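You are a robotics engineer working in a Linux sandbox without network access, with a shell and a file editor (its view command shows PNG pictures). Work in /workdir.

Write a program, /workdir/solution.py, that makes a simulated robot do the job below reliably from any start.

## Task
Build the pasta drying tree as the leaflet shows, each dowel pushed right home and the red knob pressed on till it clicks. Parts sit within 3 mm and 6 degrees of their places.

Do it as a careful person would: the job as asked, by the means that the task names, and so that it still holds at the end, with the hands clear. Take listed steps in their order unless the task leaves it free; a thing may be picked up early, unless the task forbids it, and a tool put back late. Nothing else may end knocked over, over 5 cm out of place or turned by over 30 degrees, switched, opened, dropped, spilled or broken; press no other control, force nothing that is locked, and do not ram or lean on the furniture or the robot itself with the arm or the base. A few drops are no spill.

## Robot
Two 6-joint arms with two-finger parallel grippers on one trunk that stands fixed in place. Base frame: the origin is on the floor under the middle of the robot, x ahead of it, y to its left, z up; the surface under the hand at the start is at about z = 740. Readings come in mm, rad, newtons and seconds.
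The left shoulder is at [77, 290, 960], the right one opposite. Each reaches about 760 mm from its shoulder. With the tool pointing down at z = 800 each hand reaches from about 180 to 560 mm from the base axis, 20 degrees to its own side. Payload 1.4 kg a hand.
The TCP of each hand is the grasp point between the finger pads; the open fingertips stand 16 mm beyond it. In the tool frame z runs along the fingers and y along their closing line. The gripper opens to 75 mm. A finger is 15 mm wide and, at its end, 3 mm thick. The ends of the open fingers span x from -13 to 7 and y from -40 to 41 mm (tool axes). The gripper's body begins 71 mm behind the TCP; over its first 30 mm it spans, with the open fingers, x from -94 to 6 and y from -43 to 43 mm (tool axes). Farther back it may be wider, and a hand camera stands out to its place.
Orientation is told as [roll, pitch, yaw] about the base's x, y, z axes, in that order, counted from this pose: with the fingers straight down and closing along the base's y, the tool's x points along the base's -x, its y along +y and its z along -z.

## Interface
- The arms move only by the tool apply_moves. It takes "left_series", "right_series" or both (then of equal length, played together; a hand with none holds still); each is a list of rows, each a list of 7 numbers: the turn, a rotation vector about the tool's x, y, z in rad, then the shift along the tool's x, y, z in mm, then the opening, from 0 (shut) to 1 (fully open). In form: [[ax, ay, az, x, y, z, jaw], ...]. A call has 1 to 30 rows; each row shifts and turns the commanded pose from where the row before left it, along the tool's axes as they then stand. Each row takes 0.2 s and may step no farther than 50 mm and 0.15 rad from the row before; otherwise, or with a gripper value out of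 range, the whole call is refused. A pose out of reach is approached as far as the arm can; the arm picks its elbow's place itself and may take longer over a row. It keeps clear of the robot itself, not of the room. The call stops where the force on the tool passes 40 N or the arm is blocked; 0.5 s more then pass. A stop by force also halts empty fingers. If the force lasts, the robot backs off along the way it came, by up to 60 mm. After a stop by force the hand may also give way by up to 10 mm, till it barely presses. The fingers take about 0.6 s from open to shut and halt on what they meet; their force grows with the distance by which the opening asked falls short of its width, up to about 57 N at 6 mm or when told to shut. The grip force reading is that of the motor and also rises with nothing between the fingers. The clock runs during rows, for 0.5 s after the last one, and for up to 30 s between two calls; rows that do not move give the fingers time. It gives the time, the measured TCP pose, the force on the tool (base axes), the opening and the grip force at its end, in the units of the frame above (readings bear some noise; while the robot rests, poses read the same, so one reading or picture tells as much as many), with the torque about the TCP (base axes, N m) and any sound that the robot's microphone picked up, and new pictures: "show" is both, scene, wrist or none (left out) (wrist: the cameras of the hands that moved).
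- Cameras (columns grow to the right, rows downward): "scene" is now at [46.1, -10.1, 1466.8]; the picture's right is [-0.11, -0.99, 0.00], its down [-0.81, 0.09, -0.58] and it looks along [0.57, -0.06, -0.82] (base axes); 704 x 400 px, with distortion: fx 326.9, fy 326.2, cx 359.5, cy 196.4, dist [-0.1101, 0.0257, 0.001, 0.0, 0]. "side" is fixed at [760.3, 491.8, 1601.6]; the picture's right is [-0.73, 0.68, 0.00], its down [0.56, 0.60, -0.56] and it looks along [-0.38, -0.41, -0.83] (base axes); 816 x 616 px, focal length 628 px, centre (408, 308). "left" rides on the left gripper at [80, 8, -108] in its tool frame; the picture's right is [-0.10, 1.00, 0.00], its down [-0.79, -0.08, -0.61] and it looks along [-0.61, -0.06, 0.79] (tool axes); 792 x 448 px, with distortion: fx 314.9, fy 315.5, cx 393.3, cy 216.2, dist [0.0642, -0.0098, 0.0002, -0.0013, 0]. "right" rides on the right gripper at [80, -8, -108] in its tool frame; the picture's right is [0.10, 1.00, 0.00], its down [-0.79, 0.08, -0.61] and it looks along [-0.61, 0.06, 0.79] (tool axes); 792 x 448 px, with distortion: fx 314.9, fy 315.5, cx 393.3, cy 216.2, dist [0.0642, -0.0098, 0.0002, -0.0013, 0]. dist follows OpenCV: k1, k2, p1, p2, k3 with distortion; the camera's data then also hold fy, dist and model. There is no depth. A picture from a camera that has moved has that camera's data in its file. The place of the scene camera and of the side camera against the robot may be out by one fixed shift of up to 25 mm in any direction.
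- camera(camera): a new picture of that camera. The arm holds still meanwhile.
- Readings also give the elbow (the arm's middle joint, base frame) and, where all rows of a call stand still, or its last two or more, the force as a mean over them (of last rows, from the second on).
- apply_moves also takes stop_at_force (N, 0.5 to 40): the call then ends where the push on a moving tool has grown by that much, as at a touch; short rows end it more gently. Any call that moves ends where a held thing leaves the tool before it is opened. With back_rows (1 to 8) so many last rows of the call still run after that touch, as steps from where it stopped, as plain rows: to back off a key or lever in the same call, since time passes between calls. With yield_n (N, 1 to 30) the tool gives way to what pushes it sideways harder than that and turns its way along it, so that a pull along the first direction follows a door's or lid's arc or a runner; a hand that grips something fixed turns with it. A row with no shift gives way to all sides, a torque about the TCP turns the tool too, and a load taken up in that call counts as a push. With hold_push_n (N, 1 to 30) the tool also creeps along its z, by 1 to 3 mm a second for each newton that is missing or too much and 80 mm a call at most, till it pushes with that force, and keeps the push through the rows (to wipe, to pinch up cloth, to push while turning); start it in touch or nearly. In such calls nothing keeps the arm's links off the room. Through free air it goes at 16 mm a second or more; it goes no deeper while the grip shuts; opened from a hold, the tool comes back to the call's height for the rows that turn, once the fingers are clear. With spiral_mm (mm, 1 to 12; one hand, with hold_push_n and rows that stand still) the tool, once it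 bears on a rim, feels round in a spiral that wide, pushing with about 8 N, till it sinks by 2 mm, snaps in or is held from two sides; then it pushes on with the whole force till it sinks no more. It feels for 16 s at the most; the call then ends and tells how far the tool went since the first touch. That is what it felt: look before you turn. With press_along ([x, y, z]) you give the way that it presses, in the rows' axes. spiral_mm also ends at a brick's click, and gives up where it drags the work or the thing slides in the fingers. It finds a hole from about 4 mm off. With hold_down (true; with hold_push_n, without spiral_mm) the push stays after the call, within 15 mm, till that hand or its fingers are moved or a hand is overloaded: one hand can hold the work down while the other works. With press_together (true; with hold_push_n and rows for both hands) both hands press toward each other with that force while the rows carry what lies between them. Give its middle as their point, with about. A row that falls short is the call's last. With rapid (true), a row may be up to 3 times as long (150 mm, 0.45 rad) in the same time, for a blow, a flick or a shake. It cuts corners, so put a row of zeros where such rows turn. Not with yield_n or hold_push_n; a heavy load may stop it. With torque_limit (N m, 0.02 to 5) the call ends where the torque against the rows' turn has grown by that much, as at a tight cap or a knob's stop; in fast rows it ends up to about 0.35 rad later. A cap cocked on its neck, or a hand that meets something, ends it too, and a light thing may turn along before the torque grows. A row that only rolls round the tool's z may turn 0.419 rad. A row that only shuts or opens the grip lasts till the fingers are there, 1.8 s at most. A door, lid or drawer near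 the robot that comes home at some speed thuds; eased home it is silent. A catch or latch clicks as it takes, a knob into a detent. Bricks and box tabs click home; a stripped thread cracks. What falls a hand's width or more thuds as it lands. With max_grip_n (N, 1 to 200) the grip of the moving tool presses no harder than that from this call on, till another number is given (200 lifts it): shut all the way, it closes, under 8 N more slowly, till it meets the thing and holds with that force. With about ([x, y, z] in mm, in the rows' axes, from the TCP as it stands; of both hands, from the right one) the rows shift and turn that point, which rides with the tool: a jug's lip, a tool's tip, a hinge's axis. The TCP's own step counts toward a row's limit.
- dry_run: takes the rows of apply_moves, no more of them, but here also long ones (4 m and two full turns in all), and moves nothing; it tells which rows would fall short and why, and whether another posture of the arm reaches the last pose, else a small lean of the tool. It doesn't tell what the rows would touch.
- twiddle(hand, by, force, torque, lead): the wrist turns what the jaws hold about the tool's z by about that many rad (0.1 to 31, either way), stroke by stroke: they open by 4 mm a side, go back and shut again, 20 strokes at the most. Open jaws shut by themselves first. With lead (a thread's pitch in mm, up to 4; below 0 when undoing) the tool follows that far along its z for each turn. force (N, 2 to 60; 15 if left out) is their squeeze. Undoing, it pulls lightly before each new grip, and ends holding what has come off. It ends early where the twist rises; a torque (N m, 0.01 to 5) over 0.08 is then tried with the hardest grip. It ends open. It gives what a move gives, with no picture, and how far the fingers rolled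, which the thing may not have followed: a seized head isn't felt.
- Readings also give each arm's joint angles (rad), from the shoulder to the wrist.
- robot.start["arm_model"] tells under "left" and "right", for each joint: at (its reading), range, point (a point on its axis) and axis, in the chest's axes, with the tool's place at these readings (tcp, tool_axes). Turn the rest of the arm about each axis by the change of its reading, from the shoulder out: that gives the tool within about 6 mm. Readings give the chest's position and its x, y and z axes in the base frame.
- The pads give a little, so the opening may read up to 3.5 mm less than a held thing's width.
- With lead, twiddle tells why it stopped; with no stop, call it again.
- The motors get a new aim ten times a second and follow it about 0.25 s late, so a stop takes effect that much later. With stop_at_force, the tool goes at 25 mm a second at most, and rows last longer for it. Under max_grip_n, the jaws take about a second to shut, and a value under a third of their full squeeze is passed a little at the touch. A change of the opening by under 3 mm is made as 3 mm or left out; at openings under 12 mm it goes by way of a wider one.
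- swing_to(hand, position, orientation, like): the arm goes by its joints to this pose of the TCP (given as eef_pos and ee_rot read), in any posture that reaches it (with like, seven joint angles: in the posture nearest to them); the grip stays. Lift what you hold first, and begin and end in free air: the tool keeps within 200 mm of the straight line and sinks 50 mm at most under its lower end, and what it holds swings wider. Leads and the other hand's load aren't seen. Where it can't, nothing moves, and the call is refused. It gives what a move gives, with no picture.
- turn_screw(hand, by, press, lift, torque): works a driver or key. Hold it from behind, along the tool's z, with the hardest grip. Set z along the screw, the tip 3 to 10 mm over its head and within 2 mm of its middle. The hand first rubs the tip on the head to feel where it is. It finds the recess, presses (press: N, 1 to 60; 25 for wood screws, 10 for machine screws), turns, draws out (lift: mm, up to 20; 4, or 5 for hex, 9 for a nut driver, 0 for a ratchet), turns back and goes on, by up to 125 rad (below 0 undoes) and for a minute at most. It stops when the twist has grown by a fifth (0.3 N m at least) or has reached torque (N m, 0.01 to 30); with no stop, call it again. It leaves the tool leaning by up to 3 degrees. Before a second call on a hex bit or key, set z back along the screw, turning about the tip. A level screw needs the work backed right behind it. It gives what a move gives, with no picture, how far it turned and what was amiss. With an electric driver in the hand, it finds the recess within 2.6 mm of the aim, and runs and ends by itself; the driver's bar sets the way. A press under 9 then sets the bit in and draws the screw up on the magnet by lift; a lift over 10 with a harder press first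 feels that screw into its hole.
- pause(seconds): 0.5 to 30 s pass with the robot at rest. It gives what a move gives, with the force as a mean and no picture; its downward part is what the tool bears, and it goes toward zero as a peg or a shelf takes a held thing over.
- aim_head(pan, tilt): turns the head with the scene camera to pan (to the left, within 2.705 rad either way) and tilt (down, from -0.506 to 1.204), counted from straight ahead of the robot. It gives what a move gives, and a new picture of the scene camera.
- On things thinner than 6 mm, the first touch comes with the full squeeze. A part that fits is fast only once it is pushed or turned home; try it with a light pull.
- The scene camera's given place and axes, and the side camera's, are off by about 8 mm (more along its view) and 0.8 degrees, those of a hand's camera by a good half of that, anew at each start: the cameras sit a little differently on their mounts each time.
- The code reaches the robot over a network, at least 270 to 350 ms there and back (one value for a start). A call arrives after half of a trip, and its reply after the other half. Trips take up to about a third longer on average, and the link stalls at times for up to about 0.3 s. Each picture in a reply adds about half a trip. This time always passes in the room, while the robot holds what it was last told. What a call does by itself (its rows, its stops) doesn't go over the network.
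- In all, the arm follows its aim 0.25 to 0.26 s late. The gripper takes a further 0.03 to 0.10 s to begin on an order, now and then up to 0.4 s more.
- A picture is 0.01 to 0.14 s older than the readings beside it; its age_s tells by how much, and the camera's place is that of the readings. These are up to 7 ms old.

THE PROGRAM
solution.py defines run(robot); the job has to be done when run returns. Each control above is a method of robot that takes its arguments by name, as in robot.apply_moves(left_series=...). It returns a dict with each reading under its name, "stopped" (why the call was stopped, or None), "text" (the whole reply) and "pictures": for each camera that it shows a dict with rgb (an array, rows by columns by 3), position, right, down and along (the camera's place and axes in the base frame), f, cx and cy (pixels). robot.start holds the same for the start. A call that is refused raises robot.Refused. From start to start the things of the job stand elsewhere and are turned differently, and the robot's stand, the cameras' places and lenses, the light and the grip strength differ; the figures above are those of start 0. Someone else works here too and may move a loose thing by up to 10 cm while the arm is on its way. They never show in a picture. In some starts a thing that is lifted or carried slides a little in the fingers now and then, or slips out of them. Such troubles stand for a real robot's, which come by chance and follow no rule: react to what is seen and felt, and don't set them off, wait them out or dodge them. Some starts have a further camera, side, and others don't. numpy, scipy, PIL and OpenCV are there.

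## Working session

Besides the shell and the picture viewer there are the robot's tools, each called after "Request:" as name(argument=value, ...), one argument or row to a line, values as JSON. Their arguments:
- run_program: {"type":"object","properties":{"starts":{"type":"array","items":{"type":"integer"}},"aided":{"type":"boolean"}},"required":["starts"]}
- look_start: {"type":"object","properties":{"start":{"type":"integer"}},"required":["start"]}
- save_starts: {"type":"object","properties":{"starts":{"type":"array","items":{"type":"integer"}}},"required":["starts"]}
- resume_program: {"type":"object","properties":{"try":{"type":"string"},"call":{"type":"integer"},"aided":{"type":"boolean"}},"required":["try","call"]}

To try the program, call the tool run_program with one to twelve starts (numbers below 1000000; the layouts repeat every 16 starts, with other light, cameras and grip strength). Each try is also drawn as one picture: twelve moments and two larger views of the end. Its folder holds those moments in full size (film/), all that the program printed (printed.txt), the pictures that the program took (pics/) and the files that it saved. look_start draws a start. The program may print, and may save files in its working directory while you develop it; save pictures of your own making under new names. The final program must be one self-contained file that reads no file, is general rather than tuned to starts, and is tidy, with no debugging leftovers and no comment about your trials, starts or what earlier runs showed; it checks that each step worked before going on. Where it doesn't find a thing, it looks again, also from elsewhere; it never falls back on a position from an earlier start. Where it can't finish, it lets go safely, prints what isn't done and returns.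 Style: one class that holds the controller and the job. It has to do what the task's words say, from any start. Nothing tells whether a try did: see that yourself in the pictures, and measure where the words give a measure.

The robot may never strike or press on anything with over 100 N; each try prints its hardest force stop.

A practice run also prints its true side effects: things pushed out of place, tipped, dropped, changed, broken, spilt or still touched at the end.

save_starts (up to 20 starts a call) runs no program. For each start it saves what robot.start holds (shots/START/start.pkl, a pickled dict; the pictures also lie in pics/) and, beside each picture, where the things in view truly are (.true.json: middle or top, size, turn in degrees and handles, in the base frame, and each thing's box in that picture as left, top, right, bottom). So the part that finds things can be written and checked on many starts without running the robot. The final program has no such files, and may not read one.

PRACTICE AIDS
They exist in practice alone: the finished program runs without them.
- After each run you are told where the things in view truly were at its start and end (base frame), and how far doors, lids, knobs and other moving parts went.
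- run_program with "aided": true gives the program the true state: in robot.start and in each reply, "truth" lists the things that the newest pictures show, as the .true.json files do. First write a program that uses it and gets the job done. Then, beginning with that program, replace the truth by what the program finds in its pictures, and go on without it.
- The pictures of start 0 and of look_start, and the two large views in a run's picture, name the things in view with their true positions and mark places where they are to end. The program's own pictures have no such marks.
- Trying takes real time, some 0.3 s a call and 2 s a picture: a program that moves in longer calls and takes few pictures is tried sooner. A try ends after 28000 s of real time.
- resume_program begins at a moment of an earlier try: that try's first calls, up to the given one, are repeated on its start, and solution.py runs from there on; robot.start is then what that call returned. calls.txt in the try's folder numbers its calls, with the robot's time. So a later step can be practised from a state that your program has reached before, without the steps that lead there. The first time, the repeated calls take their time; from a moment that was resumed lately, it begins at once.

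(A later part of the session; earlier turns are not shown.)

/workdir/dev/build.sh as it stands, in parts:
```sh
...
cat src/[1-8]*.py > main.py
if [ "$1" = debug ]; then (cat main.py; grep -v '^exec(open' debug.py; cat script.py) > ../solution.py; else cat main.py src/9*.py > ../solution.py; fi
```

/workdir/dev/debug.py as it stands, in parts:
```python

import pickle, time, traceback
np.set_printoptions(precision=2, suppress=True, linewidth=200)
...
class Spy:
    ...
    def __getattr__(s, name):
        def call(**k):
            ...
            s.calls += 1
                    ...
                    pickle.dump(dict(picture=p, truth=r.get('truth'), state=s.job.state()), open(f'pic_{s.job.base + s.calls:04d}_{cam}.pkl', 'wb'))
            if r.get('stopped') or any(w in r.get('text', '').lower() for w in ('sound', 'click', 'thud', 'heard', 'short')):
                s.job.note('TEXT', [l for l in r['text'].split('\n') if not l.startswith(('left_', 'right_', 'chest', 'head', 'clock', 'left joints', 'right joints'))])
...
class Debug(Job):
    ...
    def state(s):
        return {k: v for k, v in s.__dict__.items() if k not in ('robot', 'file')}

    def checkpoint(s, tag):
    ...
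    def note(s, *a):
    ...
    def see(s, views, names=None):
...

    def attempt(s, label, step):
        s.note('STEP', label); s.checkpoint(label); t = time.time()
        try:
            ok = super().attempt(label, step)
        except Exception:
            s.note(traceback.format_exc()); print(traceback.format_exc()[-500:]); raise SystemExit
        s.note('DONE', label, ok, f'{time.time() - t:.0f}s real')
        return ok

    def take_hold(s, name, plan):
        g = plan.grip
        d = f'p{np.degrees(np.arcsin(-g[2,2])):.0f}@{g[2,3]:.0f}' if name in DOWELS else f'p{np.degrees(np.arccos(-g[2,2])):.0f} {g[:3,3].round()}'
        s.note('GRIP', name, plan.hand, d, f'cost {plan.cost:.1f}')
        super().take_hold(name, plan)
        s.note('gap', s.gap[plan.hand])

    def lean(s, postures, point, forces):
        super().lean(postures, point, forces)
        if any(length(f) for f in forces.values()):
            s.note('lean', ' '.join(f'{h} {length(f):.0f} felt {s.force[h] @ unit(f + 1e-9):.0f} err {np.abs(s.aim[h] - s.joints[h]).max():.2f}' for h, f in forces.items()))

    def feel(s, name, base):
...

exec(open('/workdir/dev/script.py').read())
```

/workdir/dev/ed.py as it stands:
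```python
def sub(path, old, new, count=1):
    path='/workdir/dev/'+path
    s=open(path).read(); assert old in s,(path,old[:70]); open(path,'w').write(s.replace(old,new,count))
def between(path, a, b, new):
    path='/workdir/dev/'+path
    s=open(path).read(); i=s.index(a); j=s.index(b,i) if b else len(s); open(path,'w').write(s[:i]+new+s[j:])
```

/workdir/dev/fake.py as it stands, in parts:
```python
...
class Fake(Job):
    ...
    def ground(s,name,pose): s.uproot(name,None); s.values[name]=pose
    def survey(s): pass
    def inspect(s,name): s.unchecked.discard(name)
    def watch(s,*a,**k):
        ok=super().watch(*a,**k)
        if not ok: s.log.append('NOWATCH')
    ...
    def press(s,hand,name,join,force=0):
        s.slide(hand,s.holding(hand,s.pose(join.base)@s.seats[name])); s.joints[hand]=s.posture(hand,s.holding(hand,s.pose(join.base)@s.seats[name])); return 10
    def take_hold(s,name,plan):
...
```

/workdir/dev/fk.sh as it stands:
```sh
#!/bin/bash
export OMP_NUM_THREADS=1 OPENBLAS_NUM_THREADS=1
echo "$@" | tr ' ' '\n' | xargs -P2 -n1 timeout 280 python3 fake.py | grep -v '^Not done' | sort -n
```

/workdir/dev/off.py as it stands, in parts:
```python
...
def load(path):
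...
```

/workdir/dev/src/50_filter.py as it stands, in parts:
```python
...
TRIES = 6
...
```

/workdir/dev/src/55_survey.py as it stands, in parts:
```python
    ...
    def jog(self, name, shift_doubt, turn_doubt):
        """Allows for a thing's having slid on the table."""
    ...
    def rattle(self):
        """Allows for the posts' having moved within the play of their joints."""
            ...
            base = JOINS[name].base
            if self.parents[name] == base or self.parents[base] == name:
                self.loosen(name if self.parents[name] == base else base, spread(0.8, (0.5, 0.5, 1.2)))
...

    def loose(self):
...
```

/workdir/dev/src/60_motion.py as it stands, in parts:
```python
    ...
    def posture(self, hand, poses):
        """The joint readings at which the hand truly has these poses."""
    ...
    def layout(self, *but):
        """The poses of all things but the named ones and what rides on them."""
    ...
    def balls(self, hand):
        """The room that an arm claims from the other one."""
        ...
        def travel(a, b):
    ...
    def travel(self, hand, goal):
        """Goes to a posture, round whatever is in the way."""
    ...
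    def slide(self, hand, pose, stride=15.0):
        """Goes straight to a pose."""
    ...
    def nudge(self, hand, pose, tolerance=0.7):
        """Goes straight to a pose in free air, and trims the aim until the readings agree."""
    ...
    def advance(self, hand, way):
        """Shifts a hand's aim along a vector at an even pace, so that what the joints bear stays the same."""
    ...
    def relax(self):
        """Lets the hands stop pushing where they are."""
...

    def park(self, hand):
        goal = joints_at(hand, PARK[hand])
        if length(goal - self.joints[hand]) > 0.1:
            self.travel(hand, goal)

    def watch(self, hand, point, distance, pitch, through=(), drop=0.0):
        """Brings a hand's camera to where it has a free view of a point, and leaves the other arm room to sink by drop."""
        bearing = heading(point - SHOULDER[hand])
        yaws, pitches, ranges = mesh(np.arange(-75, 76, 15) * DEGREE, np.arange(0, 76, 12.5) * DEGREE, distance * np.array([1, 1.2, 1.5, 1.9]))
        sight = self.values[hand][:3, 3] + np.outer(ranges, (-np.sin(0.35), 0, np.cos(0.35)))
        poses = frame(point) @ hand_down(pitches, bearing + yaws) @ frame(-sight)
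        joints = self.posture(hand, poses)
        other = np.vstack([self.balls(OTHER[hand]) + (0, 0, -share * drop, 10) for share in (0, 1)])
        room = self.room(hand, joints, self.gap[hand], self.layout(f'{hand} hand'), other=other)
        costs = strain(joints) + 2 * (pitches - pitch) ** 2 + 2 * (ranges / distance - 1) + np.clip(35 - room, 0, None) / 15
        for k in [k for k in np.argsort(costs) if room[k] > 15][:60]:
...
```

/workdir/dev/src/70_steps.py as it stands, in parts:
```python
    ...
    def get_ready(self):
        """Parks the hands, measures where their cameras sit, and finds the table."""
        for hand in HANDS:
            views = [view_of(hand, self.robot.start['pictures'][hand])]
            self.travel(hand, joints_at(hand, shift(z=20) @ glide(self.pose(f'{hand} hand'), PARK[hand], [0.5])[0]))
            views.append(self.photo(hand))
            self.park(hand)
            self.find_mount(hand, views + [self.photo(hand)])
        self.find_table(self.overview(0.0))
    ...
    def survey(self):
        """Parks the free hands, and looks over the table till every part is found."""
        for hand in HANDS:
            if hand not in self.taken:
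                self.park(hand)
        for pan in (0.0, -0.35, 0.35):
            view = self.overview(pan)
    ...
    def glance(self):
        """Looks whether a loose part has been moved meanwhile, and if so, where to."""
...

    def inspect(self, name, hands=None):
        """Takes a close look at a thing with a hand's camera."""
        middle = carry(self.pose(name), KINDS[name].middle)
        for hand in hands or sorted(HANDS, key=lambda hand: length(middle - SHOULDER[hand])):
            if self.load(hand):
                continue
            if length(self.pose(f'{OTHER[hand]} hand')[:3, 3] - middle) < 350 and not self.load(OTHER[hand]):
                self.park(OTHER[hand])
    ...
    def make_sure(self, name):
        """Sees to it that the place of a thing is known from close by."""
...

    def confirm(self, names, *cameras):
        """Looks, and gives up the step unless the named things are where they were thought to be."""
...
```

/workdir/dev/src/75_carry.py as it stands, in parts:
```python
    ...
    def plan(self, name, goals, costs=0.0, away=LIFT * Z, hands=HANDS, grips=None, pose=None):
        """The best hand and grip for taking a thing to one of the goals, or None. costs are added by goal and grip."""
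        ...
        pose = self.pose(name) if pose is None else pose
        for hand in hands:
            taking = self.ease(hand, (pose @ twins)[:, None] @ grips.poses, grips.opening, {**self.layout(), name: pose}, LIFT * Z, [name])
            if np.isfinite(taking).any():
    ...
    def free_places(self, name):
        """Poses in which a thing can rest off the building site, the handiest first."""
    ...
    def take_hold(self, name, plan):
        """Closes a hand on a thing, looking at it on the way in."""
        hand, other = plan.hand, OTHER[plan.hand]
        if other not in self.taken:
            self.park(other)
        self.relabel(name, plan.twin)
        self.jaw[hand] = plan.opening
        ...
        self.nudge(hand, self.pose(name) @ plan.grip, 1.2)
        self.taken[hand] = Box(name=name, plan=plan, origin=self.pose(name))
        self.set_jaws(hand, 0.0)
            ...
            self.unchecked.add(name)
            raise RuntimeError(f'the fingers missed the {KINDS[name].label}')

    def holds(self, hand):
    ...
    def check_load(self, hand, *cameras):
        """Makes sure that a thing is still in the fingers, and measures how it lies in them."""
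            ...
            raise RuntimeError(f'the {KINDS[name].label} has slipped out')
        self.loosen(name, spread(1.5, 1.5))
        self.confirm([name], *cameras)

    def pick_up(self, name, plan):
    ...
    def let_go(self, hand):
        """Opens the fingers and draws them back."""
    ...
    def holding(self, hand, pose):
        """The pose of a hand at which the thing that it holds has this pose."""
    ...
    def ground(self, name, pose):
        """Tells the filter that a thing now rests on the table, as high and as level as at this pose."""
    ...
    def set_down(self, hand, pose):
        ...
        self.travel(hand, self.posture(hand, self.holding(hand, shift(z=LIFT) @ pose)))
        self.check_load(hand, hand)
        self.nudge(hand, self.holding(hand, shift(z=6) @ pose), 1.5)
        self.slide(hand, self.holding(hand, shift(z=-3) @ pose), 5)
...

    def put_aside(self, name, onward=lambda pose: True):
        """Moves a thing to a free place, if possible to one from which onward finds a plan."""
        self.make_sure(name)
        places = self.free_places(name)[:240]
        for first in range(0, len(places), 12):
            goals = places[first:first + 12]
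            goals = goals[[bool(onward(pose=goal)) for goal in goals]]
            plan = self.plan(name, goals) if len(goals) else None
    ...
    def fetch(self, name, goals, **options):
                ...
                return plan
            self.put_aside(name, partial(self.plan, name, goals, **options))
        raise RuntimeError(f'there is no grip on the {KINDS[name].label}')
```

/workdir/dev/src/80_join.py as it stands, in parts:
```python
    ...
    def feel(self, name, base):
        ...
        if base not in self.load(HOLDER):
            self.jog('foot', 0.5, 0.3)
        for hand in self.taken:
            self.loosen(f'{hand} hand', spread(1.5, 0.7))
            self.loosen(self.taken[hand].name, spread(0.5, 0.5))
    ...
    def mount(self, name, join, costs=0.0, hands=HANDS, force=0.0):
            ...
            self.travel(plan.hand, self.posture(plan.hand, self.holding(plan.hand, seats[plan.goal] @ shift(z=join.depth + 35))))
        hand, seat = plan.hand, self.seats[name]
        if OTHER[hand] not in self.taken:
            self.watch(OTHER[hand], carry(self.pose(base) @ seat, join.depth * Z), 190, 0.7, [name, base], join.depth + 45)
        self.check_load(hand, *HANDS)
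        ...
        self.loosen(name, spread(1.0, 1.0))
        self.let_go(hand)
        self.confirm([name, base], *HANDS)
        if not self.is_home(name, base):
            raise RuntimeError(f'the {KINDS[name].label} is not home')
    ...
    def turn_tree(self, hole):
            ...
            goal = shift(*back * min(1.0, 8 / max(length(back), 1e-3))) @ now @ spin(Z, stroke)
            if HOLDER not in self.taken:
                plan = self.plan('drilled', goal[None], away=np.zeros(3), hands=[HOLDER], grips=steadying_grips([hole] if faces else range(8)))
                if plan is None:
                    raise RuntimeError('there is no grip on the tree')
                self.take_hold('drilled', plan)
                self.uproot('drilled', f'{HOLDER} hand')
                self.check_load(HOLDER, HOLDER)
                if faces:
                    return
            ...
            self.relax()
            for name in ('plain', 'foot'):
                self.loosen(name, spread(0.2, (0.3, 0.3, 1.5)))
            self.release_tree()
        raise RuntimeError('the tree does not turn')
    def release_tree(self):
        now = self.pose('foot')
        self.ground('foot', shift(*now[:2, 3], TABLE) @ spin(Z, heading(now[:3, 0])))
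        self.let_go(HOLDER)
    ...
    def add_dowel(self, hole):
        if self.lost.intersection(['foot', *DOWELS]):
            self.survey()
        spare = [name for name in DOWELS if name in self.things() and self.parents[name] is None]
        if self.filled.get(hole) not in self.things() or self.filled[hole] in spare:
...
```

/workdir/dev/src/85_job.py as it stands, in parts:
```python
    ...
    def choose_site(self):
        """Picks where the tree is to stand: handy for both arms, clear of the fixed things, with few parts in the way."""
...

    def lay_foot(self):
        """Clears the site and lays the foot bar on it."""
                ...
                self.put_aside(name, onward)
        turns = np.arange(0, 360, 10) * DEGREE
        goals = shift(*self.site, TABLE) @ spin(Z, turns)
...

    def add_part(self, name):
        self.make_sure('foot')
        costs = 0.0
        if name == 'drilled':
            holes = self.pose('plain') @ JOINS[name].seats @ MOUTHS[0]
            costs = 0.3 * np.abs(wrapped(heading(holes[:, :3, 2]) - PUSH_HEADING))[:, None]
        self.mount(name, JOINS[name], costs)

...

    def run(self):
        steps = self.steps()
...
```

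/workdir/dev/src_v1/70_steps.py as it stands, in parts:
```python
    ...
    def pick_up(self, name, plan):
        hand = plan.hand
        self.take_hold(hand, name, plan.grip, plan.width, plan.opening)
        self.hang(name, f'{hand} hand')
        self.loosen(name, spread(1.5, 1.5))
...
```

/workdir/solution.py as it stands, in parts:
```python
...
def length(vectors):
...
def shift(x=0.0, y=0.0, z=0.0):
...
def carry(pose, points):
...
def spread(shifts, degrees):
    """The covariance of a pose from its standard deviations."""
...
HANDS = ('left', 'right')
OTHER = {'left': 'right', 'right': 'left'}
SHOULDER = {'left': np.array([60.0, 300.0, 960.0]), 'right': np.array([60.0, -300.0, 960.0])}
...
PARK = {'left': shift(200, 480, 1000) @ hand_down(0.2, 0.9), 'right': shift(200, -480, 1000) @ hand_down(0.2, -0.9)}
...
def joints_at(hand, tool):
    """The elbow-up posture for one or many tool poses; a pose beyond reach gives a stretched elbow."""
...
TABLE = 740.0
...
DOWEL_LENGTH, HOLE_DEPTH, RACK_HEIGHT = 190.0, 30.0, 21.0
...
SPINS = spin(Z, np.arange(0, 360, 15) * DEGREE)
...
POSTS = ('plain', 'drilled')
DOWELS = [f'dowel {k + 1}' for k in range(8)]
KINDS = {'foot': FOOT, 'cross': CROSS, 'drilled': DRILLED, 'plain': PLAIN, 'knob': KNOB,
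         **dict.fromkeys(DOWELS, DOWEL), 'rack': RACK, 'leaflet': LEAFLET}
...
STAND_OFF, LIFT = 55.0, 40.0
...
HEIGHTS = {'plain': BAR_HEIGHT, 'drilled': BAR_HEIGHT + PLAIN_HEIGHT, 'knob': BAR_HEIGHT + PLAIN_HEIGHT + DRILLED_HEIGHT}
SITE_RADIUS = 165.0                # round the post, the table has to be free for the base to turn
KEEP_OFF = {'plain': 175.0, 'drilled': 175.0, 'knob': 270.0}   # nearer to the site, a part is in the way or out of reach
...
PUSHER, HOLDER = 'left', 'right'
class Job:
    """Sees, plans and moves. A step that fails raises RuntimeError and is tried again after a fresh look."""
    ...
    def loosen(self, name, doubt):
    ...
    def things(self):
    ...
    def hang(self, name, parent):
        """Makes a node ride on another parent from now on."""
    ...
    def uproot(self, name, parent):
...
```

```bash
cd /workdir/dev; cat > /tmp/e1.py <<'EOF'
import sys; sys.path.insert(0,'/workdir/dev')
from ed import *
# --- survey
sub('src/55_survey.py',"if self.parents[name] == base or self.parents[base] == name:","if self.parents.get(name) == base or self.parents.get(base) == name:")
# --- motion
between('src/60_motion.py',"    def park(self, hand):","    def watch(",'''    def park(self, hand):
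        """Takes a hand out of the way, unless it holds something."""
        goal = joints_at(hand, PARK[hand])
        if hand not in self.taken and length(goal - self.joints[hand]) > 0.1:
            self.travel(hand, goal)

    def withdraw(self, hand):
        """Draws an empty hand out of a tight place: back along its fingers, or else upward."""
        now = self.pose(f'{hand} hand')
        poses = np.array([now, now @ shift(z=-STAND_OFF), shift(z=STAND_OFF) @ now])
        room = self.room(hand, self.posture(hand, poses), self.gap[hand], self.layout(), other=self.balls(OTHER[hand]))
        if room[0] < 20 and room[1:].max() > room[0]:
            self.slide(hand, poses[1 if room[1] > room[0] else 2])

''')
# --- steps
sub('src/70_steps.py',"""            if hand not in self.taken:
                self.park(hand)
        for pan""","""            self.park(hand)
        for pan""")
sub('src/70_steps.py',"""    def inspect(self, name, hands=None):""","""    def inspect(self, name):""")
sub('src/70_steps.py',"""        for hand in hands or sorted(HANDS, key=lambda hand: length(middle - SHOULDER[hand])):
            if self.load(hand):
                continue
            if length(self.pose(f'{OTHER[hand]} hand')[:3, 3] - middle) < 350 and not self.load(OTHER[hand]):""",
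"""        for hand in sorted(self.free_hands(), key=lambda hand: length(middle - SHOULDER[hand])):
            if length(self.pose(f'{OTHER[hand]} hand')[:3, 3] - middle) < 350:""")
sub('src/70_steps.py',"""    def inspect(self, name):""","""    def free_hands(self):
        return [hand for hand in HANDS if hand not in self.taken]

    def inspect(self, name):""")
between('src/70_steps.py',"    def confirm(",None,'''    def follow(self, names, *cameras):
        """Looks, allowing for the named things' having slid a little. Gives those of them that are not to be found."""
        views = [self.photo(camera) for camera in cameras]
        seen = self.see(views)
        slid = [name for name in names if not seen.get(name, True)]
        for name in slid:
            if self.parents[name] is None:
                self.jog(name, 10, 6)
            else:
                self.loosen(name, spread(6, 7))
        seen = self.see(views) if slid else seen
        return [name for name in slid if not seen.get(name, False)]

    def confirm(self, names, *cameras):
        """Looks, and gives up the step unless the named things are where they were thought to be."""
        missing = self.follow(names, *cameras)
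        self.lost.update(name for name in missing if self.parents[name] is None)
        if missing:
            raise RuntimeError(f'the {KINDS[missing[0]].label} is not where it was')

''')
# --- carry
sub('src/75_carry.py',"""        for hand in hands:
            taking""","""        for hand in [hand for hand in self.free_hands() if hand in hands]:
            taking""")
sub('src/75_carry.py',"""        hand, other = plan.hand, OTHER[plan.hand]
        if other not in self.taken:
            self.park(other)
""","""        hand = plan.hand
        self.park(OTHER[hand])
""")
sub('src/75_carry.py',"origin=self.pose(name))","origin=self.pose(name), join=None)")
sub('src/75_carry.py',"""            self.let_go(hand)
            self.unchecked.add(name)
            raise RuntimeError(f'the fingers missed""","""            raise RuntimeError(f'the fingers missed""")
sub('src/75_carry.py',"""        self.check_load(hand, hand)
        self.nudge(hand, self.holding(hand, shift(z=6) @ pose), 1.5)""","""        self.loosen(name, spread(1.5, 1.5))
        self.follow([name], hand)
        self.nudge(hand, self.holding(hand, shift(z=6) @ pose), 1.5)""")
sub('src/75_carry.py',"""        for hand in HANDS:
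            reach = points""","""        for hand in self.free_hands():
            reach = points""")
sub('src/75_carry.py',"""    def put_aside(self, name, onward=lambda pose: True):
        \"\"\"Moves a thing to a free place, if possible to one from which onward finds a plan.\"\"\"
        self.make_sure(name)
        places = self.free_places(name)[:240]
        for first in range(0, len(places), 12):
            goals = places[first:first + 12]
            goals = goals[[bool(onward(pose=goal)) for goal in goals]]""","""    def is_handy(self, name, pose):
        \"\"\"Whether a part that lay at this pose could be taken from there to where it belongs.\"\"\"
        goals = shift(*self.site, TABLE + HEIGHTS[name]) @ SPINS if name in HEIGHTS else pose[None]
        hands = [PUSHER] if name in DOWELS else [HOLDER] if name == 'knob' else HANDS
        return self.plan(name, goals, hands=hands, pose=pose) is not None

    def put_aside(self, name):
        \"\"\"Moves a thing to a free place, a handy one if possible.\"\"\"
        self.make_sure(name)
        places = self.free_places(name)[:240]
        for first in range(0, len(places), 12):
            goals = places[first:first + 12]
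            goals = goals[[self.is_handy(name, goal) for goal in goals]]""")
sub('src/75_carry.py',"self.put_aside(name, partial(self.plan, name, goals, **options))","self.put_aside(name)")
# --- join
sub('src/80_join.py',"""            self.jog('foot', 0.5, 0.3)
        for hand in self.taken:""","""            self.jog('foot', 0.5, 0.3)
        self.rattle()
        for hand in self.taken:""")
sub('src/80_join.py',"""        hand, seat = plan.hand, self.seats[name]
""","""        hand, seat = plan.hand, self.seats[name]
        self.taken[hand].join = join
""")
sub('src/80_join.py',"""            for name in ('plain', 'foot'):
                self.loosen(name, spread(0.2, (0.3, 0.3, 1.5)))
            self.release_tree()""","""            self.release_tree()""")
sub('src/80_join.py',"""        now = self.pose('foot')
        self.ground(""","""        self.rattle()
        now = self.pose('foot')
        self.ground(""")
sub('src/80_join.py',"""                self.uproot('drilled', f'{HOLDER} hand')
""","""                self.uproot('drilled', f'{HOLDER} hand')
                self.rattle()
""")
sub('src/80_join.py',"""        if self.lost.intersection(['foot', *DOWELS]):
            self.survey()
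        spare""","""        if HOLDER not in self.taken:
            self.make_sure('foot')
            self.clear_site()
        spare""")
# --- job
between('src/85_job.py',"    def lay_foot(self):","        turns = np.arange",'''    def clear_site(self, *but):
        """Moves the loose parts that are in the tree's way, or that would be out of reach once it stands."""
        for name in [name for name in self.loose() if name not in ('foot', 'cross', *but)]:
            pose = self.pose(name)
            if name in DOWELS and pose[2, 3] > TABLE + RACK_HEIGHT - 5:
                continue
            distance = length(carry(pose, KINDS[name].balls[:, :3])[:, :2] - self.site).min()
            if distance < KEEP_OFF.get(name, SITE_RADIUS) or not self.is_handy(name, pose):
                self.put_aside(name)

    def lay_foot(self):
        """Clears the site and lays the foot bar on it."""
        for name in ('cross', *POSTS, 'knob'):
            if name not in self.things():
                self.make_sure(name)
        self.choose_site()
        self.clear_site()
''')
between('src/85_job.py',"    def add_part(self, name):","        costs = 0.0",'''    def add_part(self, name):
        self.glance()
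        self.make_sure('foot')
        if name == 'cross' and name in self.loose() and length(self.pose('foot')[:2, 3] - self.site) > 25:
            self.lay_foot()
        self.clear_site(name)
''')
between('src/85_job.py',"    def run(self):",None,'''    def give_back(self, hand):
        """Lets go of a thing where that is safe: on the table, in its joint, or back where it was taken from."""
        name, join = self.taken[hand].name, self.taken[hand].join
        miss = self.miss(name, join.base, self.seats[name]) if join else np.full(6, np.inf)
        entered = join.depth - miss[2] if length(miss[:2]) < 6 else -np.inf
        if self.parents[name] != f'{hand} hand':
            self.let_go(hand)
        elif name != 'foot' and 'foot' in self.load(hand):
            self.release_tree()
        elif entered > 11 or not self.holds(hand):
            self.hang(name, join.base if entered > 3 else None)
            self.loosen(name, spread(2, 2))
            self.lost.update([] if entered > 3 else [name])
            self.let_go(hand)
        else:
            if entered > -30:
                self.taken[hand].join = None
                self.advance(hand, (entered + 35) * (self.pose(join.base) @ self.seats[name])[:3, 2])
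            self.set_down(hand, self.taken[hand].origin)

    def recover(self):
        """Frees both hands after a failed step, and looks anew where everything is."""
        self.relax()
        for hand in (PUSHER, HOLDER):
            if hand in self.taken:
                self.give_back(hand)
            self.withdraw(hand)
        self.unchecked.update(self.loose())
        self.survey()

    def attempt(self, label, step):
        for tried in range(TRIES):
            try:
                if tried:
                    self.recover()
                step()
                return True
            except Exception as trouble:
                print(f'Trouble with {label}: {trouble}')
        return False

    def finish(self):
        """Leaves the hands empty and clear of the work."""
        if self.taken:
            self.recover()
        for hand in HANDS:
            self.park(hand)

    def run(self):
        steps = self.steps()
        for number, (label, step) in enumerate(steps):
            if not self.attempt(label, step):
                print('Not done: ' + ', '.join(label for label, _ in steps[number:]) + '.')
                break
        self.attempt('clearing the hands', self.finish)

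''')
# --- debug
between('debug.py',"    def attempt(s, label, step):","    def take_hold(",'''    def attempt(s, label, step):
        s.note('STEP', label); s.checkpoint(label); t = time.time()
        def traced(f):
            def g():
                try:
                    f()
                except Exception as e:
                    s.fails = s.__dict__.get('fails', 0) + 1
                    s.note('FAIL', label, repr(e), ' < '.join(f'{x.name}:{x.lineno}' for x in traceback.extract_tb(e.__traceback__)[:0:-1][:7]))
                    s.checkpoint('failed')
                    if s.fails > MAXFAIL or not isinstance(e, RuntimeError):
                        raise SystemExit
                    raise
            return g
        s.recover = traced(lambda: Job.recover(s))
        ok = super().attempt(label, traced(step))
        del s.recover
        s.note('DONE', label, ok, f'{time.time() - t:.0f}s real', f'{time.process_time():.0f}s cpu', f'{resource.getrusage(0).ru_maxrss // 1024}MB')
        return ok

''')
sub('debug.py',"import pickle, time, traceback","import pickle, time, traceback, resource")
sub('debug.py',"if k not in ('robot', 'file')}","if k not in ('robot', 'file', 'recover', 'steps')}")
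sub('debug.py',"any(w in r.get('text', '').lower()","any(w in r.get('text', '').lower()")
open('/workdir/dev/script_run.py','w').write('''MAXFAIL = 5
RESUME = None
def run(robot):
    j = Debug(robot, RESUME and RESUME[0])
    if RESUME:
        label = RESUME[1].lstrip('!'); j.fails = 0
        steps = j.steps(); steps = steps[[l for l, _ in steps].index(label):]
        if RESUME[1][0] == '!':
            steps = [('recover', lambda: Job.recover(j))] + steps
        j.steps = lambda: steps
    try:
        j.run()
    except SystemExit:
        pass
''')
EOF
python3 /tmp/e1.py && ./rs.sh && python3 -c "import ast;ast.parse(open('/workdir/solution.py').read())"; cat off.py; grep -n "thread" -i src/* | head
```

```text
from main import *
import pickle
np.set_printoptions(precision=2,suppress=True,linewidth=200)
def load(path):
    j=Job.__new__(Job); j.__dict__.update(pickle.load(open('/workdir/runs/'+path,'rb'))); return j
```

```bash
cd /workdir/dev; python3 - <<'EOF'
from ed import *
sub('fake.py',"    def survey(s): pass\n","    def survey(s): pass\n    def glance(s): pass\n    def follow(s,*a): return []\n")
EOF
time ./fk.sh 0 1 2 3 4 5 6 7 8 9 10 11 12 13 14 15 | cut -c1-330
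```

```text
0 [400. -60.] 4s foot:lp6c1.0 cross:lp20c2.1 plain:rp16c0.4 drilled:rp40c1.8 NOWATCH FAIL the drilled post: the right arm does not reach
1 [400. -60.] 3s foot:lp6c0.2 cross:rp0c1.7 plain:rp8c0.5 drilled:rp32c0.6 NOWATCH FAIL the drilled post: the right arm does not reach
2 [400. -60.] 6s knob:rp20c1.3 foot:lp14c0.4 cross:rp0c2.0 plain:rp16c0.3 drilled:rp32c0.4 NOWATCH FAIL the drilled post: the right arm does not reach
3 [430. -60.] 5s knob:rp20c0.2 foot:rp22c1.0 cross:rp10c2.1 plain:rp16c0.4 drilled:rp32c0.4 NOWATCH FAIL the drilled post: the right arm does not reach
4 [400. -60.] 13s plain:rp16c0.3 knob:rp5c0.4 foot:rp46c1.8 cross:rp20c1.9 plain:rp8c0.6 drilled:rp32c0.8 NOWATCH FAIL the drilled post: the right arm does not reach
5 [400. -60.] 17s drilled:rp24c0.1 plain:rp8c0.3 foot:rp2c0.3 cross:rp10c2.0 plain:rp16c0.3 drilled:rp32c0.6 NOWATCH FAIL the drilled post: the right arm does not reach
6 [ 450. -100.] 8s knob:rp30c0.2 foot:rp2c0.7 cross:rp0c1.8 plain:rp32c1.1 drilled:rp32c0.6 NOWATCH FAIL the drilled post: the right arm does not reach FAIL clearing the hands: the right arm does not reach
7 [400. -60.] 10s plain:rp16c0.3 foot:lp6c0.3 cross:rp10c1.9 plain:rp16c0.4 drilled:rp32c1.1 NOWATCH FAIL the drilled post: the right arm does not reach
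8 [400. -60.] 7s cross:rp10c1.5 foot:rp6c0.2 cross:rp0c1.8 plain:rp16c0.3 drilled:rp32c0.5 NOWATCH FAIL the drilled post: the right arm does not reach
9 [440. -60.] 18s drilled:rp40c0.4 plain:rp16c0.3 knob:rp25c0.1 foot:lp14c0.4 TOW cross cross:rp40c2.8 plain:rp8c0.4 drilled:rp40c1.0 NOWATCH FAIL the drilled post: the right arm does not reach
10 [400. -50.] 5s cross:rp0c2.0 foot:lp30c1.1 cross:rp0c1.6 plain:lp16c0.5 drilled:lp40c1.4 NOWATCH FAIL dowel 1: there is no grip on the tree
11 [390. -60.] 12s plain:rp16c0.3 knob:rp25c0.2 foot:rp22c1.2 cross:rp0c1.9 plain:rp16c0.3 drilled:rp48c2.0 NOWATCH FAIL the drilled post: the right arm does not reach
12 [400. -60.] 8s drilled:rp16c0.0 knob:rp20c0.2 foot:lp14c0.5 cross:rp0c3.3 plain:lp16c0.3 drilled:rp32c1.2 FAIL the drilled post: the right arm does not reach
13 [400. -60.] 15s drilled:rp16c0.0 knob:rp20c0.3 foot:lp14c0.5 cross:lp20c2.2 plain:rp8c0.6 drilled:rp32c0.6 NOWATCH FAIL the drilled post: the right arm does not reach
14 [450. -60.] 13s foot:rp6c0.2 cross:lp50c3.1 plain:rp8c0.4 drilled:rp32c1.6 NOWATCH knob:rp25c0.1 FAIL dowel 1: there is no grip on the tree
15 [400. -60.] 20s plain:rp16c0.3 knob:rp5c0.3 foot:rp30c1.4 cross:lp20c1.9 plain:rp16c0.4 drilled:rp32c1.2 NOWATCH FAIL the drilled post: the right arm does not reach
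real	1m33.338s
user	2m44.593s
sys	0m6.444s
```

```bash
cd /workdir/dev; python3 - <<'EOF'
from ed import *
sub('fake.py',"@s.seats[name])); return 10","@s.seats[name])); s.hang(name,join.base); return 10")
EOF
time ./fk.sh 0 1 2 3 4 5 6 7 8 9 10 11 12 13 14 15 | sed -E 's/ d[0-9]:l/ /g' | cut -c1-330
```

```text
0 [400. -60.] 7s foot:lp6c1.0 cross:lp20c2.1 plain:rp8c0.4 drilled:rp32c1.2 Tp60 Tp68 Tp68 p40@128c4.6 Tp68 p40@138c4.7 Tp68 p40@138c4.7 Tp68 p40@138c4.7 Tp68 p45@139c4.6 Tp68 p45@139c4.6 Tp68 p45@139c4.6 Tp68 p50@139c4.5 knob:rp30c0.3
1 [400. -60.] 9s foot:lp6c0.2 cross:rp0c1.7 plain:rp8c0.5 drilled:rp24c0.3 Tp60 Tp68 p35@128c5.2 Tp68 p35@128c5.0 Tp68 p35@138c4.9 Tp68 p35@138c4.9 Tp68 p40@138c4.8 Tp68 p40@138c4.8 Tp68 p45@129c4.8 Tp68 p45@119c5.5 knob:rp35c0.2
2 [400. -60.] 8s knob:rp20c1.3 foot:lp14c0.4 cross:rp0c2.0 plain:rp16c0.3 drilled:rp24c0.2 Tp68 Tp68 p25@137c8.4 Tp68 p25@127c5.7 Tp68 p30@128c5.6 Tp68 p35@128c5.6 Tp68 p35@128c5.5 Tp68 p40@128c5.4 Tp68 p40@128c5.5 Tp68 p45@119c5.4 knob:rp35c0.2
3 [430. -60.] 16s knob:rp20c0.2 foot:rp22c1.0 cross:rp10c2.1 plain:rp8c0.4 drilled:rp32c0.3 Tp68 Tp68 p45@139c4.4 Tp68 p50@129c4.4 Tp68 p40@138c4.5 Tp68 p50@139c4.4 Tp68 p45@119c7.6 Tp68 p40@138c8.3 Tp68 p50@119c8.1 Tp68 p25@137c10.8 knob:rp35c0.2
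4 [400. -60.] 16s plain:rp16c0.3 knob:rp5c0.4 foot:rp46c1.8 cross:rp20c1.9 plain:rp8c0.6 drilled:rp24c0.6 Tp60 Tp60 Tp68 p35@128c7.9 Tp68 p35@128c4.9 Tp68 p35@138c4.9 Tp68 p35@138c4.8 Tp68 p40@128c4.8 Tp68 p40@138c4.8 Tp68 p45@129c4.8 Tp68 p45@129c4.8 knob:rp35c0.2
5 [400. -60.] 20s drilled:rp24c0.1 plain:rp8c0.3 foot:rp2c0.3 cross:rp10c2.0 plain:rp16c0.3 drilled:rp24c0.4 Tp68 p20@127c6.3 Tp68 p25@127c6.0 Tp68 p30@118c5.9 Tp68 p30@128c6.0 Tp68 p35@118c5.8 Tp68 p35@128c5.9 Tp68 p40@118c5.9 Tp68 p40@118c6.0 knob:rp30c2.2
6 [ 450. -100.] 12s knob:rp30c0.2 foot:rp2c0.7 cross:rp0c1.8 plain:rp32c0.8 drilled:rp32c0.5 Tp68 Tp68 p50@139c4.0 Tp68 p50@139c4.1 Tp68 p50@139c4.1 Tp60 p50@139c4.2 Tp60 p50@139c4.5 Tp60 p50@139c4.8 Tp60 p50@149c5.0 Tp60 p50@149c8.3 knob:rp35c0.2
7 [400. -60.] 16s plain:rp16c0.3 foot:lp6c0.3 cross:rp10c1.9 plain:rp8c0.4 drilled:rp24c0.8 Tp60 Tp68 p30@138c5.8 Tp68 p30@138c5.0 Tp68 p35@138c4.9 Tp68 p35@138c4.9 Tp68 p40@128c4.8 Tp68 p40@128c4.8 Tp68 p45@129c4.8 Tp68 p45@129c4.8 knob:rp35c0.2
8 [400. -60.] 13s cross:rp10c1.5 foot:rp6c0.2 cross:rp0c1.8 plain:rp8c0.3 drilled:rp24c0.3 Tp68 p40@128c4.8 Tp68 p45@129c4.7 Tp68 p45@129c4.6 Tp68 p45@139c4.6 Tp68 p45@139c4.5 Tp68 p45@139c4.5 Tp68 p50@139c4.5 Tp68 p50@139c4.5 knob:rp35c4.8
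9 [440. -60.] 22s drilled:rp40c0.4 plain:rp16c0.3 knob:rp25c0.1 foot:lp14c0.4 TOW cross cross:rp40c2.8 plain:rp8c0.4 drilled:rp32c0.7 Tp68 Tp68 p50@129c4.4 Tp68 p45@139c4.4 Tp68 p50@139c4.4 Tp68 p50@139c4.4 Tp68 p50@139c4.3 Tp68 p45@139c4.4 Tp68 p50@139c7.2 Tp68 p50@129c7.9 knob:rp35c0.2
10 [400. -50.] 12s cross:rp0c2.0 foot:lp30c1.1 cross:rp0c1.6 plain:rp32c0.4 drilled:lp40c1.3 Tp60 Tp60 Tp60 Tp68 p50@129c4.3 Tp68 p50@129c4.3 Tp68 p50@129c4.3 Tp68 p50@129c4.3 Tp68 p50@139c4.3 Tp68 p50@139c4.3 Tp68 p50@139c4.3 Tp68 p50@129c4.6 knob:rp35c0.3
11 [390. -60.] 18s plain:rp16c0.3 knob:rp25c0.2 foot:rp22c1.2 cross:rp0c1.9 plain:rp16c0.3 drilled:rp48c2.0 Tp60 Tp68 Tp68 p50@139c4.0 Tp68 p50@139c4.0 Tp68 p50@139c4.1 Tp68 p50@139c4.1 Tp68 p50@129c4.2 Tp68 p50@139c4.2 Tp68 p50@139c4.3 Tp68 p50@139c4.3 knob:rp35c0.2
12 [400. -60.] 16s drilled:rp16c0.0 knob:rp20c0.2 foot:lp14c0.5 cross:rp0c3.3 plain:lp16c0.3 drilled:rp24c0.9 Tp60 Tp60 Tp68 Tp68 p40@138c4.6 Tp68 p50@139c4.2 Tp68 p50@139c4.2 Tp68 p50@139c4.2 Tp68 p50@139c4.3 Tp68 p50@139c4.3 Tp68 p50@139c4.3 Tp68 p50@139c4.3 knob:rp30c0.3
13 [400. -60.] 13s drilled:rp16c0.0 knob:rp20c0.3 foot:lp14c0.5 cross:lp20c2.2 plain:rp8c0.5 drilled:rp24c0.3 Tp68 Tp68 p40@138c4.5 Tp68 p45@129c4.5 Tp68 p45@129c4.6 Tp68 p45@139c4.5 Tp68 p45@139c4.5 Tp68 p50@139c4.5 Tp68 p50@139c4.5 Tp68 p50@139c4.5 knob:rp35c0.2
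14 [450. -60.] 8s foot:rp6c0.2 cross:lp50c3.1 plain:rp8c0.4 drilled:rp32c1.2 Tp68 Tp68 Tp68 Tp68 p50@139c4.1 Tp68 p50@139c4.0 Tp68 p50@139c4.0 Tp68 p50@139c4.1 Tp68 p50@139c4.1 Tp68 p50@139c4.1 Tp68 p50@139c4.1 Tp68 p50@129c7.3 knob:rp35c0.2
15 [400. -60.] 21s plain:rp16c0.3 knob:rp5c0.3 foot:rp30c1.4 cross:lp20c1.9 plain:rp8c0.4 drilled:rp24c1.0 Tp68 Tp68 Tp68 Tp68 p30@128c4.8 Tp68 p40@138c4.1 Tp68 p50@139c3.9 Tp68 p50@139c3.9 Tp68 p50@139c4.1 Tp68 p50@139c4.1 Tp68 p50@139c4.1 Tp68 p50@139c4.2 knob:rp35c0.2
real	2m7.791s
user	3m42.374s
sys	0m10.261s
```

Request:
run_program(
  starts=[0,1,2,3,5,9],
  aided=true,
)

```text
start 0: the program ran to its end; ended at 1238 s after 754 calls; force stops 0; side effects: none; picture: runs/032_start0/film.png
truly, at the start (base frame, mm): pegged foot bar middle [366.0, -9.0, 768.0], turned 108.0 degrees; cross bar middle [535.0, -22.0, 755.0], turned -167.0 degrees; plain post middle [387.0, -403.0, 800.0], turned 62.0 degrees; drilled post middle [453.0, -247.0, 828.0], turned -32.0 degrees; dowel middle [279.0, 247.0, 761.0], turned -74.0 degrees; dowel middle [317.0, 259.0, 761.0], turned -74.0 degrees; dowel middle [356.0, 270.0, 761.0], turned -74.0 degrees; dowel middle [394.0, 281.0, 761.0], turned -74.0 degrees; dowel middle [433.0, 292.0, 761.0], turned -74.0 degrees; dowel middle [471.0, 304.0, 761.0], turned -74.0 degrees; dowel middle [509.0, 315.0, 761.0], turned -74.0 degrees; dowel middle [548.0, 326.0, 761.0], turned -74.0 degrees; top knob middle [312.0, -445.0, 758.0], turned -168.0 degrees; dowel rest middle [413.0, 287.0, 751.0], turned -74.0 degrees
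truly, at the end (base frame, mm): pegged foot bar middle [401.0, -44.0, 768.0], turned 62.0 degrees; cross bar middle [401.0, -44.0, 755.0], turned -117.0 degrees; plain post middle [401.0, -44.0, 830.0], turned 62.0 degrees; drilled post middle [401.0, -44.0, 953.0], turned -120.0 degrees; dowel middle [327.0, -3.0, 907.0], turned -29.0 degrees; dowel middle [319.0, -64.0, 922.0], turned 14.0 degrees; dowel middle [358.0, -116.0, 937.0], turned 59.0 degrees; dowel middle [424.0, -125.0, 952.0], turned 106.0 degrees; dowel middle [476.0, -84.0, 967.0], turned 152.0 degrees; dowel middle [483.0, -19.0, 982.0], turned -163.0 degrees; dowel middle [442.0, 30.0, 998.0], turned -119.0 degrees; dowel middle [378.0, 37.0, 1013.0], turned -74.0 degrees; top knob middle [401.0, -44.0, 1049.0], turned -79.0 degrees; dowel rest middle [414.0, 288.0, 751.0], turned -74.0 degrees

start 1: the program ran to its end; ended at 352 s after 198 calls; force stops 0; side effects: none; picture: runs/032_start1/film.png
truly, at the start (base frame, mm): pegged foot bar middle [466.0, 67.0, 768.0], turned -33.0 degrees; cross bar middle [467.0, -266.0, 755.0], turned -76.0 degrees; plain post middle [271.0, -322.0, 800.0], turned 74.0 degrees; drilled post middle [354.0, -466.0, 828.0], turned 68.0 degrees; dowel middle [291.0, 371.0, 761.0], turned -91.0 degrees; dowel middle [331.0, 371.0, 761.0], turned -91.0 degrees; dowel middle [371.0, 370.0, 761.0], turned -91.0 degrees; dowel middle [411.0, 370.0, 761.0], turned -91.0 degrees; dowel middle [451.0, 369.0, 761.0], turned -91.0 degrees; dowel middle [491.0, 369.0, 761.0], turned -91.0 degrees; dowel middle [531.0, 368.0, 761.0], turned -91.0 degrees; dowel middle [571.0, 368.0, 761.0], turned -91.0 degrees; top knob middle [452.0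, -373.0, 758.0], turned 156.0 degrees; dowel rest middle [431.0, 370.0, 751.0], turned -91.0 degrees
truly, at the end (base frame, mm): pegged foot bar middle [400.0, -56.0, 768.0], turned 1.0 degrees; cross bar middle [400.0, -57.0, 755.0], turned 1.0 degrees; plain post middle [400.0, -56.0, 830.0], turned -179.0 degrees; drilled post middle [399.0, -56.0, 953.0], turned -179.0 degrees; dowel middle [291.0, 371.0, 761.0], turned -91.0 degrees; dowel middle [331.0, 371.0, 761.0], turned -91.0 degrees; dowel middle [371.0, 370.0, 761.0], turned -91.0 degrees; dowel middle [411.0, 370.0, 761.0], turned -91.0 degrees; dowel middle [451.0, 369.0, 761.0], turned -91.0 degrees; dowel middle [491.0, 369.0, 761.0], turned -91.0 degrees; dowel middle [531.0, 368.0, 761.0], turned -91.0 degrees; dowel middle [571.0, 368.0, 761.0], turned -91.0 degrees; top knob middle [452.0, -373.0, 758.0], turned 156.0 degrees; dowel rest middle [431.0, 370.0, 751.0], turned -91.0 degrees
Trouble with the drilled post: the plain post is not where it was
Trouble with the drilled post: the foot bar is not where it was
Trouble with the drilled post: the foot bar is not where it was
Trouble with the drilled post: the foot bar is not where it was
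Trouble with the drilled post: the foot bar is not where it was

start 2: the program ran to its end; ended at 1296 s after 776 calls; force stops 0; side effects: none; picture: runs/032_start2/film.png
truly, at the start (base frame, mm): pegged foot bar middle [437.0, -69.0, 768.0], turned -46.0 degrees; cross bar middle [250.0, -438.0, 755.0], turned 145.0 degrees; plain post middle [260.0, 64.0, 800.0], turned 20.0 degrees; drilled post middle [299.0, -237.0, 828.0], turned 173.0 degrees; dowel middle [211.0, 246.0, 761.0], turned -94.0 degrees; dowel middle [251.0, 243.0, 761.0], turned -94.0 degrees; dowel middle [291.0, 241.0, 761.0], turned -94.0 degrees; dowel middle [330.0, 238.0, 761.0], turned -94.0 degrees; dowel middle [370.0, 235.0, 761.0], turned -94.0 degrees; dowel middle [410.0, 232.0, 761.0], turned -94.0 degrees; dowel middle [450.0, 229.0, 761.0], turned -94.0 degrees; dowel middle [490.0, 226.0, 761.0], turned -94.0 degrees; top knob middle [213.0, -96.0, 758.0], turned 90.0 degrees; dowel rest middle [350.0, 236.0, 751.0], turned -94.0 degrees
truly, at the end (base frame, mm): pegged foot bar middle [398.0, -52.0, 768.0], turned 61.0 degrees; cross bar middle [398.0, -51.0, 755.0], turned -119.0 degrees; plain post middle [398.0, -51.0, 830.0], turned 59.0 degrees; drilled post middle [398.0, -51.0, 953.0], turned -122.0 degrees; dowel middle [327.0, -7.0, 907.0], turned -31.0 degrees; dowel middle [316.0, -70.0, 923.0], turned 13.0 degrees; dowel middle [354.0, -123.0, 938.0], turned 58.0 degrees; dowel middle [418.0, -133.0, 953.0], turned 104.0 degrees; dowel middle [470.0, -96.0, 968.0], turned 148.0 degrees; dowel middle [480.0, -32.0, 983.0], turned -166.0 degrees; dowel middle [443.0, 20.0, 998.0], turned -122.0 degrees; dowel middle [379.0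, 30.0, 1013.0], turned -76.0 degrees; top knob middle [398.0, -51.0, 1049.0], turned 98.0 degrees; dowel rest middle [353.0, 236.0, 751.0], turned -94.0 degrees
Trouble with the foot bar: the foot bar is not where it was

start 3: the program ran to its end; ended at 454 s after 254 calls; force stops 0; side effects: none; picture: runs/032_start3/film.png
truly, at the start (base frame, mm): pegged foot bar middle [566.0, -100.0, 768.0], turned 171.0 degrees; cross bar middle [499.0, -200.0, 755.0], turned -93.0 degrees; plain post middle [534.0, -441.0, 800.0], turned 28.0 degrees; drilled post middle [440.0, -300.0, 828.0], turned -176.0 degrees; dowel middle [398.0, 262.0, 761.0], turned -118.0 degrees; dowel middle [434.0, 243.0, 761.0], turned -118.0 degrees; dowel middle [469.0, 224.0, 761.0], turned -118.0 degrees; dowel middle [504.0, 206.0, 761.0], turned -118.0 degrees; dowel middle [540.0, 187.0, 761.0], turned -118.0 degrees; dowel middle [575.0, 168.0, 761.0], turned -118.0 degrees; dowel middle [610.0, 149.0, 761.0], turned -118.0 degrees; dowel middle [645.0, 130.0, 761.0], turned -118.0 degrees; top knob middle [343.0, -54.0, 758.0], turned -114.0 degrees; dowel rest middle [522.0, 196.0, 751.0], turned -118.0 degrees
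truly, at the end (base frame, mm): pegged foot bar middle [418.0, -45.0, 768.0], turned -160.0 degrees; cross bar middle [418.0, -45.0, 755.0], turned 20.0 degrees; plain post middle [418.0, -45.0, 830.0], turned 20.0 degrees; drilled post middle [418.0, -45.0, 953.0], turned -160.0 degrees; dowel middle [389.0, -16.0, 775.0], turned 95.0 degrees; dowel middle [434.0, 243.0, 761.0], turned -118.0 degrees; dowel middle [469.0, 224.0, 761.0], turned -118.0 degrees; dowel middle [504.0, 206.0, 761.0], turned -118.0 degrees; dowel middle [539.0, 187.0, 761.0], turned -118.0 degrees; dowel middle [575.0, 168.0, 761.0], turned -118.0 degrees; dowel middle [610.0, 149.0, 761.0], turned -118.0 degrees; dowel middle [645.0, 130.0, 761.0], turned -118.0 degrees; top knob middle [394.0, -413.0, 758.0], turned 171.0 degrees
Trouble with dowel 1: the dowel is not where it was
Trouble with dowel 1: the foot bar is not where it was
Trouble with dowel 1: the foot bar is not where it was
Trouble with dowel 1: the foot bar is not where it was
Trouble with dowel 1: the foot bar is not where it was

start 5: the program ran to its end; ended at 661 s after 338 calls; force stops 0; side effects: dt cross is still touched; picture: runs/032_start5/film.png
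truly, at the start (base frame, mm): pegged foot bar middle [428.0, -106.0, 768.0], turned -83.0 degrees; cross bar middle [473.0, -514.0, 755.0], turned -83.0 degrees; plain post middle [284.0, -148.0, 800.0], turned 38.0 degrees; drilled post middle [519.0, -66.0, 828.0], turned -115.0 degrees; dowel middle [252.0, 282.0, 761.0], turned -90.0 degrees; dowel middle [292.0, 282.0, 761.0], turned -90.0 degrees; dowel middle [332.0, 282.0, 761.0], turned -90.0 degrees; dowel middle [372.0, 283.0, 761.0], turned -90.0 degrees; dowel middle [412.0, 283.0, 761.0], turned -90.0 degrees; dowel middle [452.0, 283.0, 761.0], turned -90.0 degrees; dowel middle [492.0, 284.0, 761.0], turned -90.0 degrees; dowel middle [532.0, 284.0, 761.0], turned -90.0 degrees; top knob middle [230.0, -371.0, 758.0], turned -88.0 degrees; dowel rest middle [392.0, 283.0, 751.0], turned -90.0 degrees; leaflet middle [703.0, 183.0, 873.0], turned -101.0 degrees
truly, at the end (base frame, mm): pegged foot bar middle [405.0, -61.0, 768.0], turned -10.0 degrees; cross bar middle [399.0, -66.0, 802.0], turned -10.0 degrees; plain post middle [322.0, -260.0, 800.0], turned 0.0 degrees; drilled post middle [382.0, -379.0, 829.0], turned -150.0 degrees; dowel middle [252.0, 282.0, 761.0], turned -90.0 degrees; dowel middle [292.0, 282.0, 761.0], turned -90.0 degrees; dowel middle [332.0, 282.0, 761.0], turned -90.0 degrees; dowel middle [372.0, 283.0, 761.0], turned -90.0 degrees; dowel middle [412.0, 283.0, 761.0], turned -90.0 degrees; dowel middle [452.0, 283.0, 761.0], turned -90.0 degrees; dowel middle [492.0, 284.0, 761.0], turned -90.0 degrees; dowel middle [532.0, 284.0, 761.0], turned -90.0 degrees; top knob middle [296.0, -440.0, 758.0], turned -41.0 degrees; dowel rest middle [392.0, 283.0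, 751.0], turned -90.0 degrees; leaflet middle [703.0, 183.0, 873.0], turned -101.0 degrees
Trouble with the cross bar: the foot bar is not where it was
Trouble with the cross bar: the foot bar is not where it was
Trouble with the cross bar: the foot bar is not where it was
Trouble with the cross bar: the foot bar is not where it was
Trouble with the cross bar: the foot bar is not where it was

start 9: the program ran to its end; ended at 861 s after 349 calls; force stops 5, the hardest at 80 N; side effects: none; picture: runs/032_start9/film.png
truly, at the start (base frame, mm): pegged foot bar middle [490.0, 253.0, 768.0], turned 176.0 degrees; cross bar middle [713.0, 8.0, 755.0], turned -1.0 degrees; plain post middle [473.0, -77.0, 800.0], turned 16.0 degrees; drilled post middle [556.0, 20.0, 828.0], turned 64.0 degrees; dowel middle [376.0, 413.0, 761.0], turned -93.0 degrees; dowel middle [416.0, 411.0, 761.0], turned -93.0 degrees; dowel middle [456.0, 409.0, 761.0], turned -93.0 degrees; dowel middle [496.0, 407.0, 761.0], turned -93.0 degrees; dowel middle [536.0, 405.0, 761.0], turned -93.0 degrees; dowel middle [576.0, 404.0, 761.0], turned -93.0 degrees; dowel middle [616.0, 402.0, 761.0], turned -93.0 degrees; dowel middle [656.0, 400.0, 761.0], turned -93.0 degrees; top knob middle [353.0, 1.0, 758.0], turned -107.0 degrees; dowel rest middle [516.0, 406.0, 751.0], turned -93.0 degrees
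truly, at the end (base frame, mm): pegged foot bar middle [417.0, -62.0, 768.0], turned 140.0 degrees; cross bar middle [713.0, 8.0, 755.0], turned -1.0 degrees; plain post middle [372.0, -383.0, 800.0], turned 0.0 degrees; drilled post middle [370.0, -261.0, 829.0], turned 60.0 degrees; dowel middle [376.0, 413.0, 761.0], turned -93.0 degrees; dowel middle [416.0, 411.0, 761.0], turned -93.0 degrees; dowel middle [456.0, 409.0, 761.0], turned -93.0 degrees; dowel middle [496.0, 407.0, 761.0], turned -93.0 degrees; dowel middle [536.0, 405.0, 761.0], turned -93.0 degrees; dowel middle [576.0, 404.0, 761.0], turned -93.0 degrees; dowel middle [616.0, 402.0, 761.0], turned -93.0 degrees; dowel middle [656.0, 400.0, 761.0], turned -93.0 degrees; top knob middle [500.0, -346.0, 758.0], turned 177.0 degrees; dowel rest middle [516.0, 406.0, 751.0], turned -93.0 degrees; leaflet middle [841.0, 389.0, 873.0], turned -90.0 degrees; ribbed roller middle [337.0, -835.0, 766.0], turned -90.0 degrees
Trouble with the cross bar: there is no grip on the cross bar
Trouble with the cross bar: stopped in row 9 (left hand): the force on the tool passed its limit at 80 N (the readings are from after the stop); the commanded pose is now the measured one
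Trouble with the cross bar: stopped in row 9 (left hand): the force on the tool passed its limit at 77 N (the readings are from after the stop); the commanded pose is now the measured one
Trouble with the cross bar: stopped in row 9 (left hand): the force on the tool passed its limit at 65 N (the readings are from after the stop); the commanded pose is now the measured one
Trouble with the cross bar: stopped in row 8 (left hand): the force on the tool passed its limit at 53 N (the readings are from after the stop); the commanded pose is now the measured one
```

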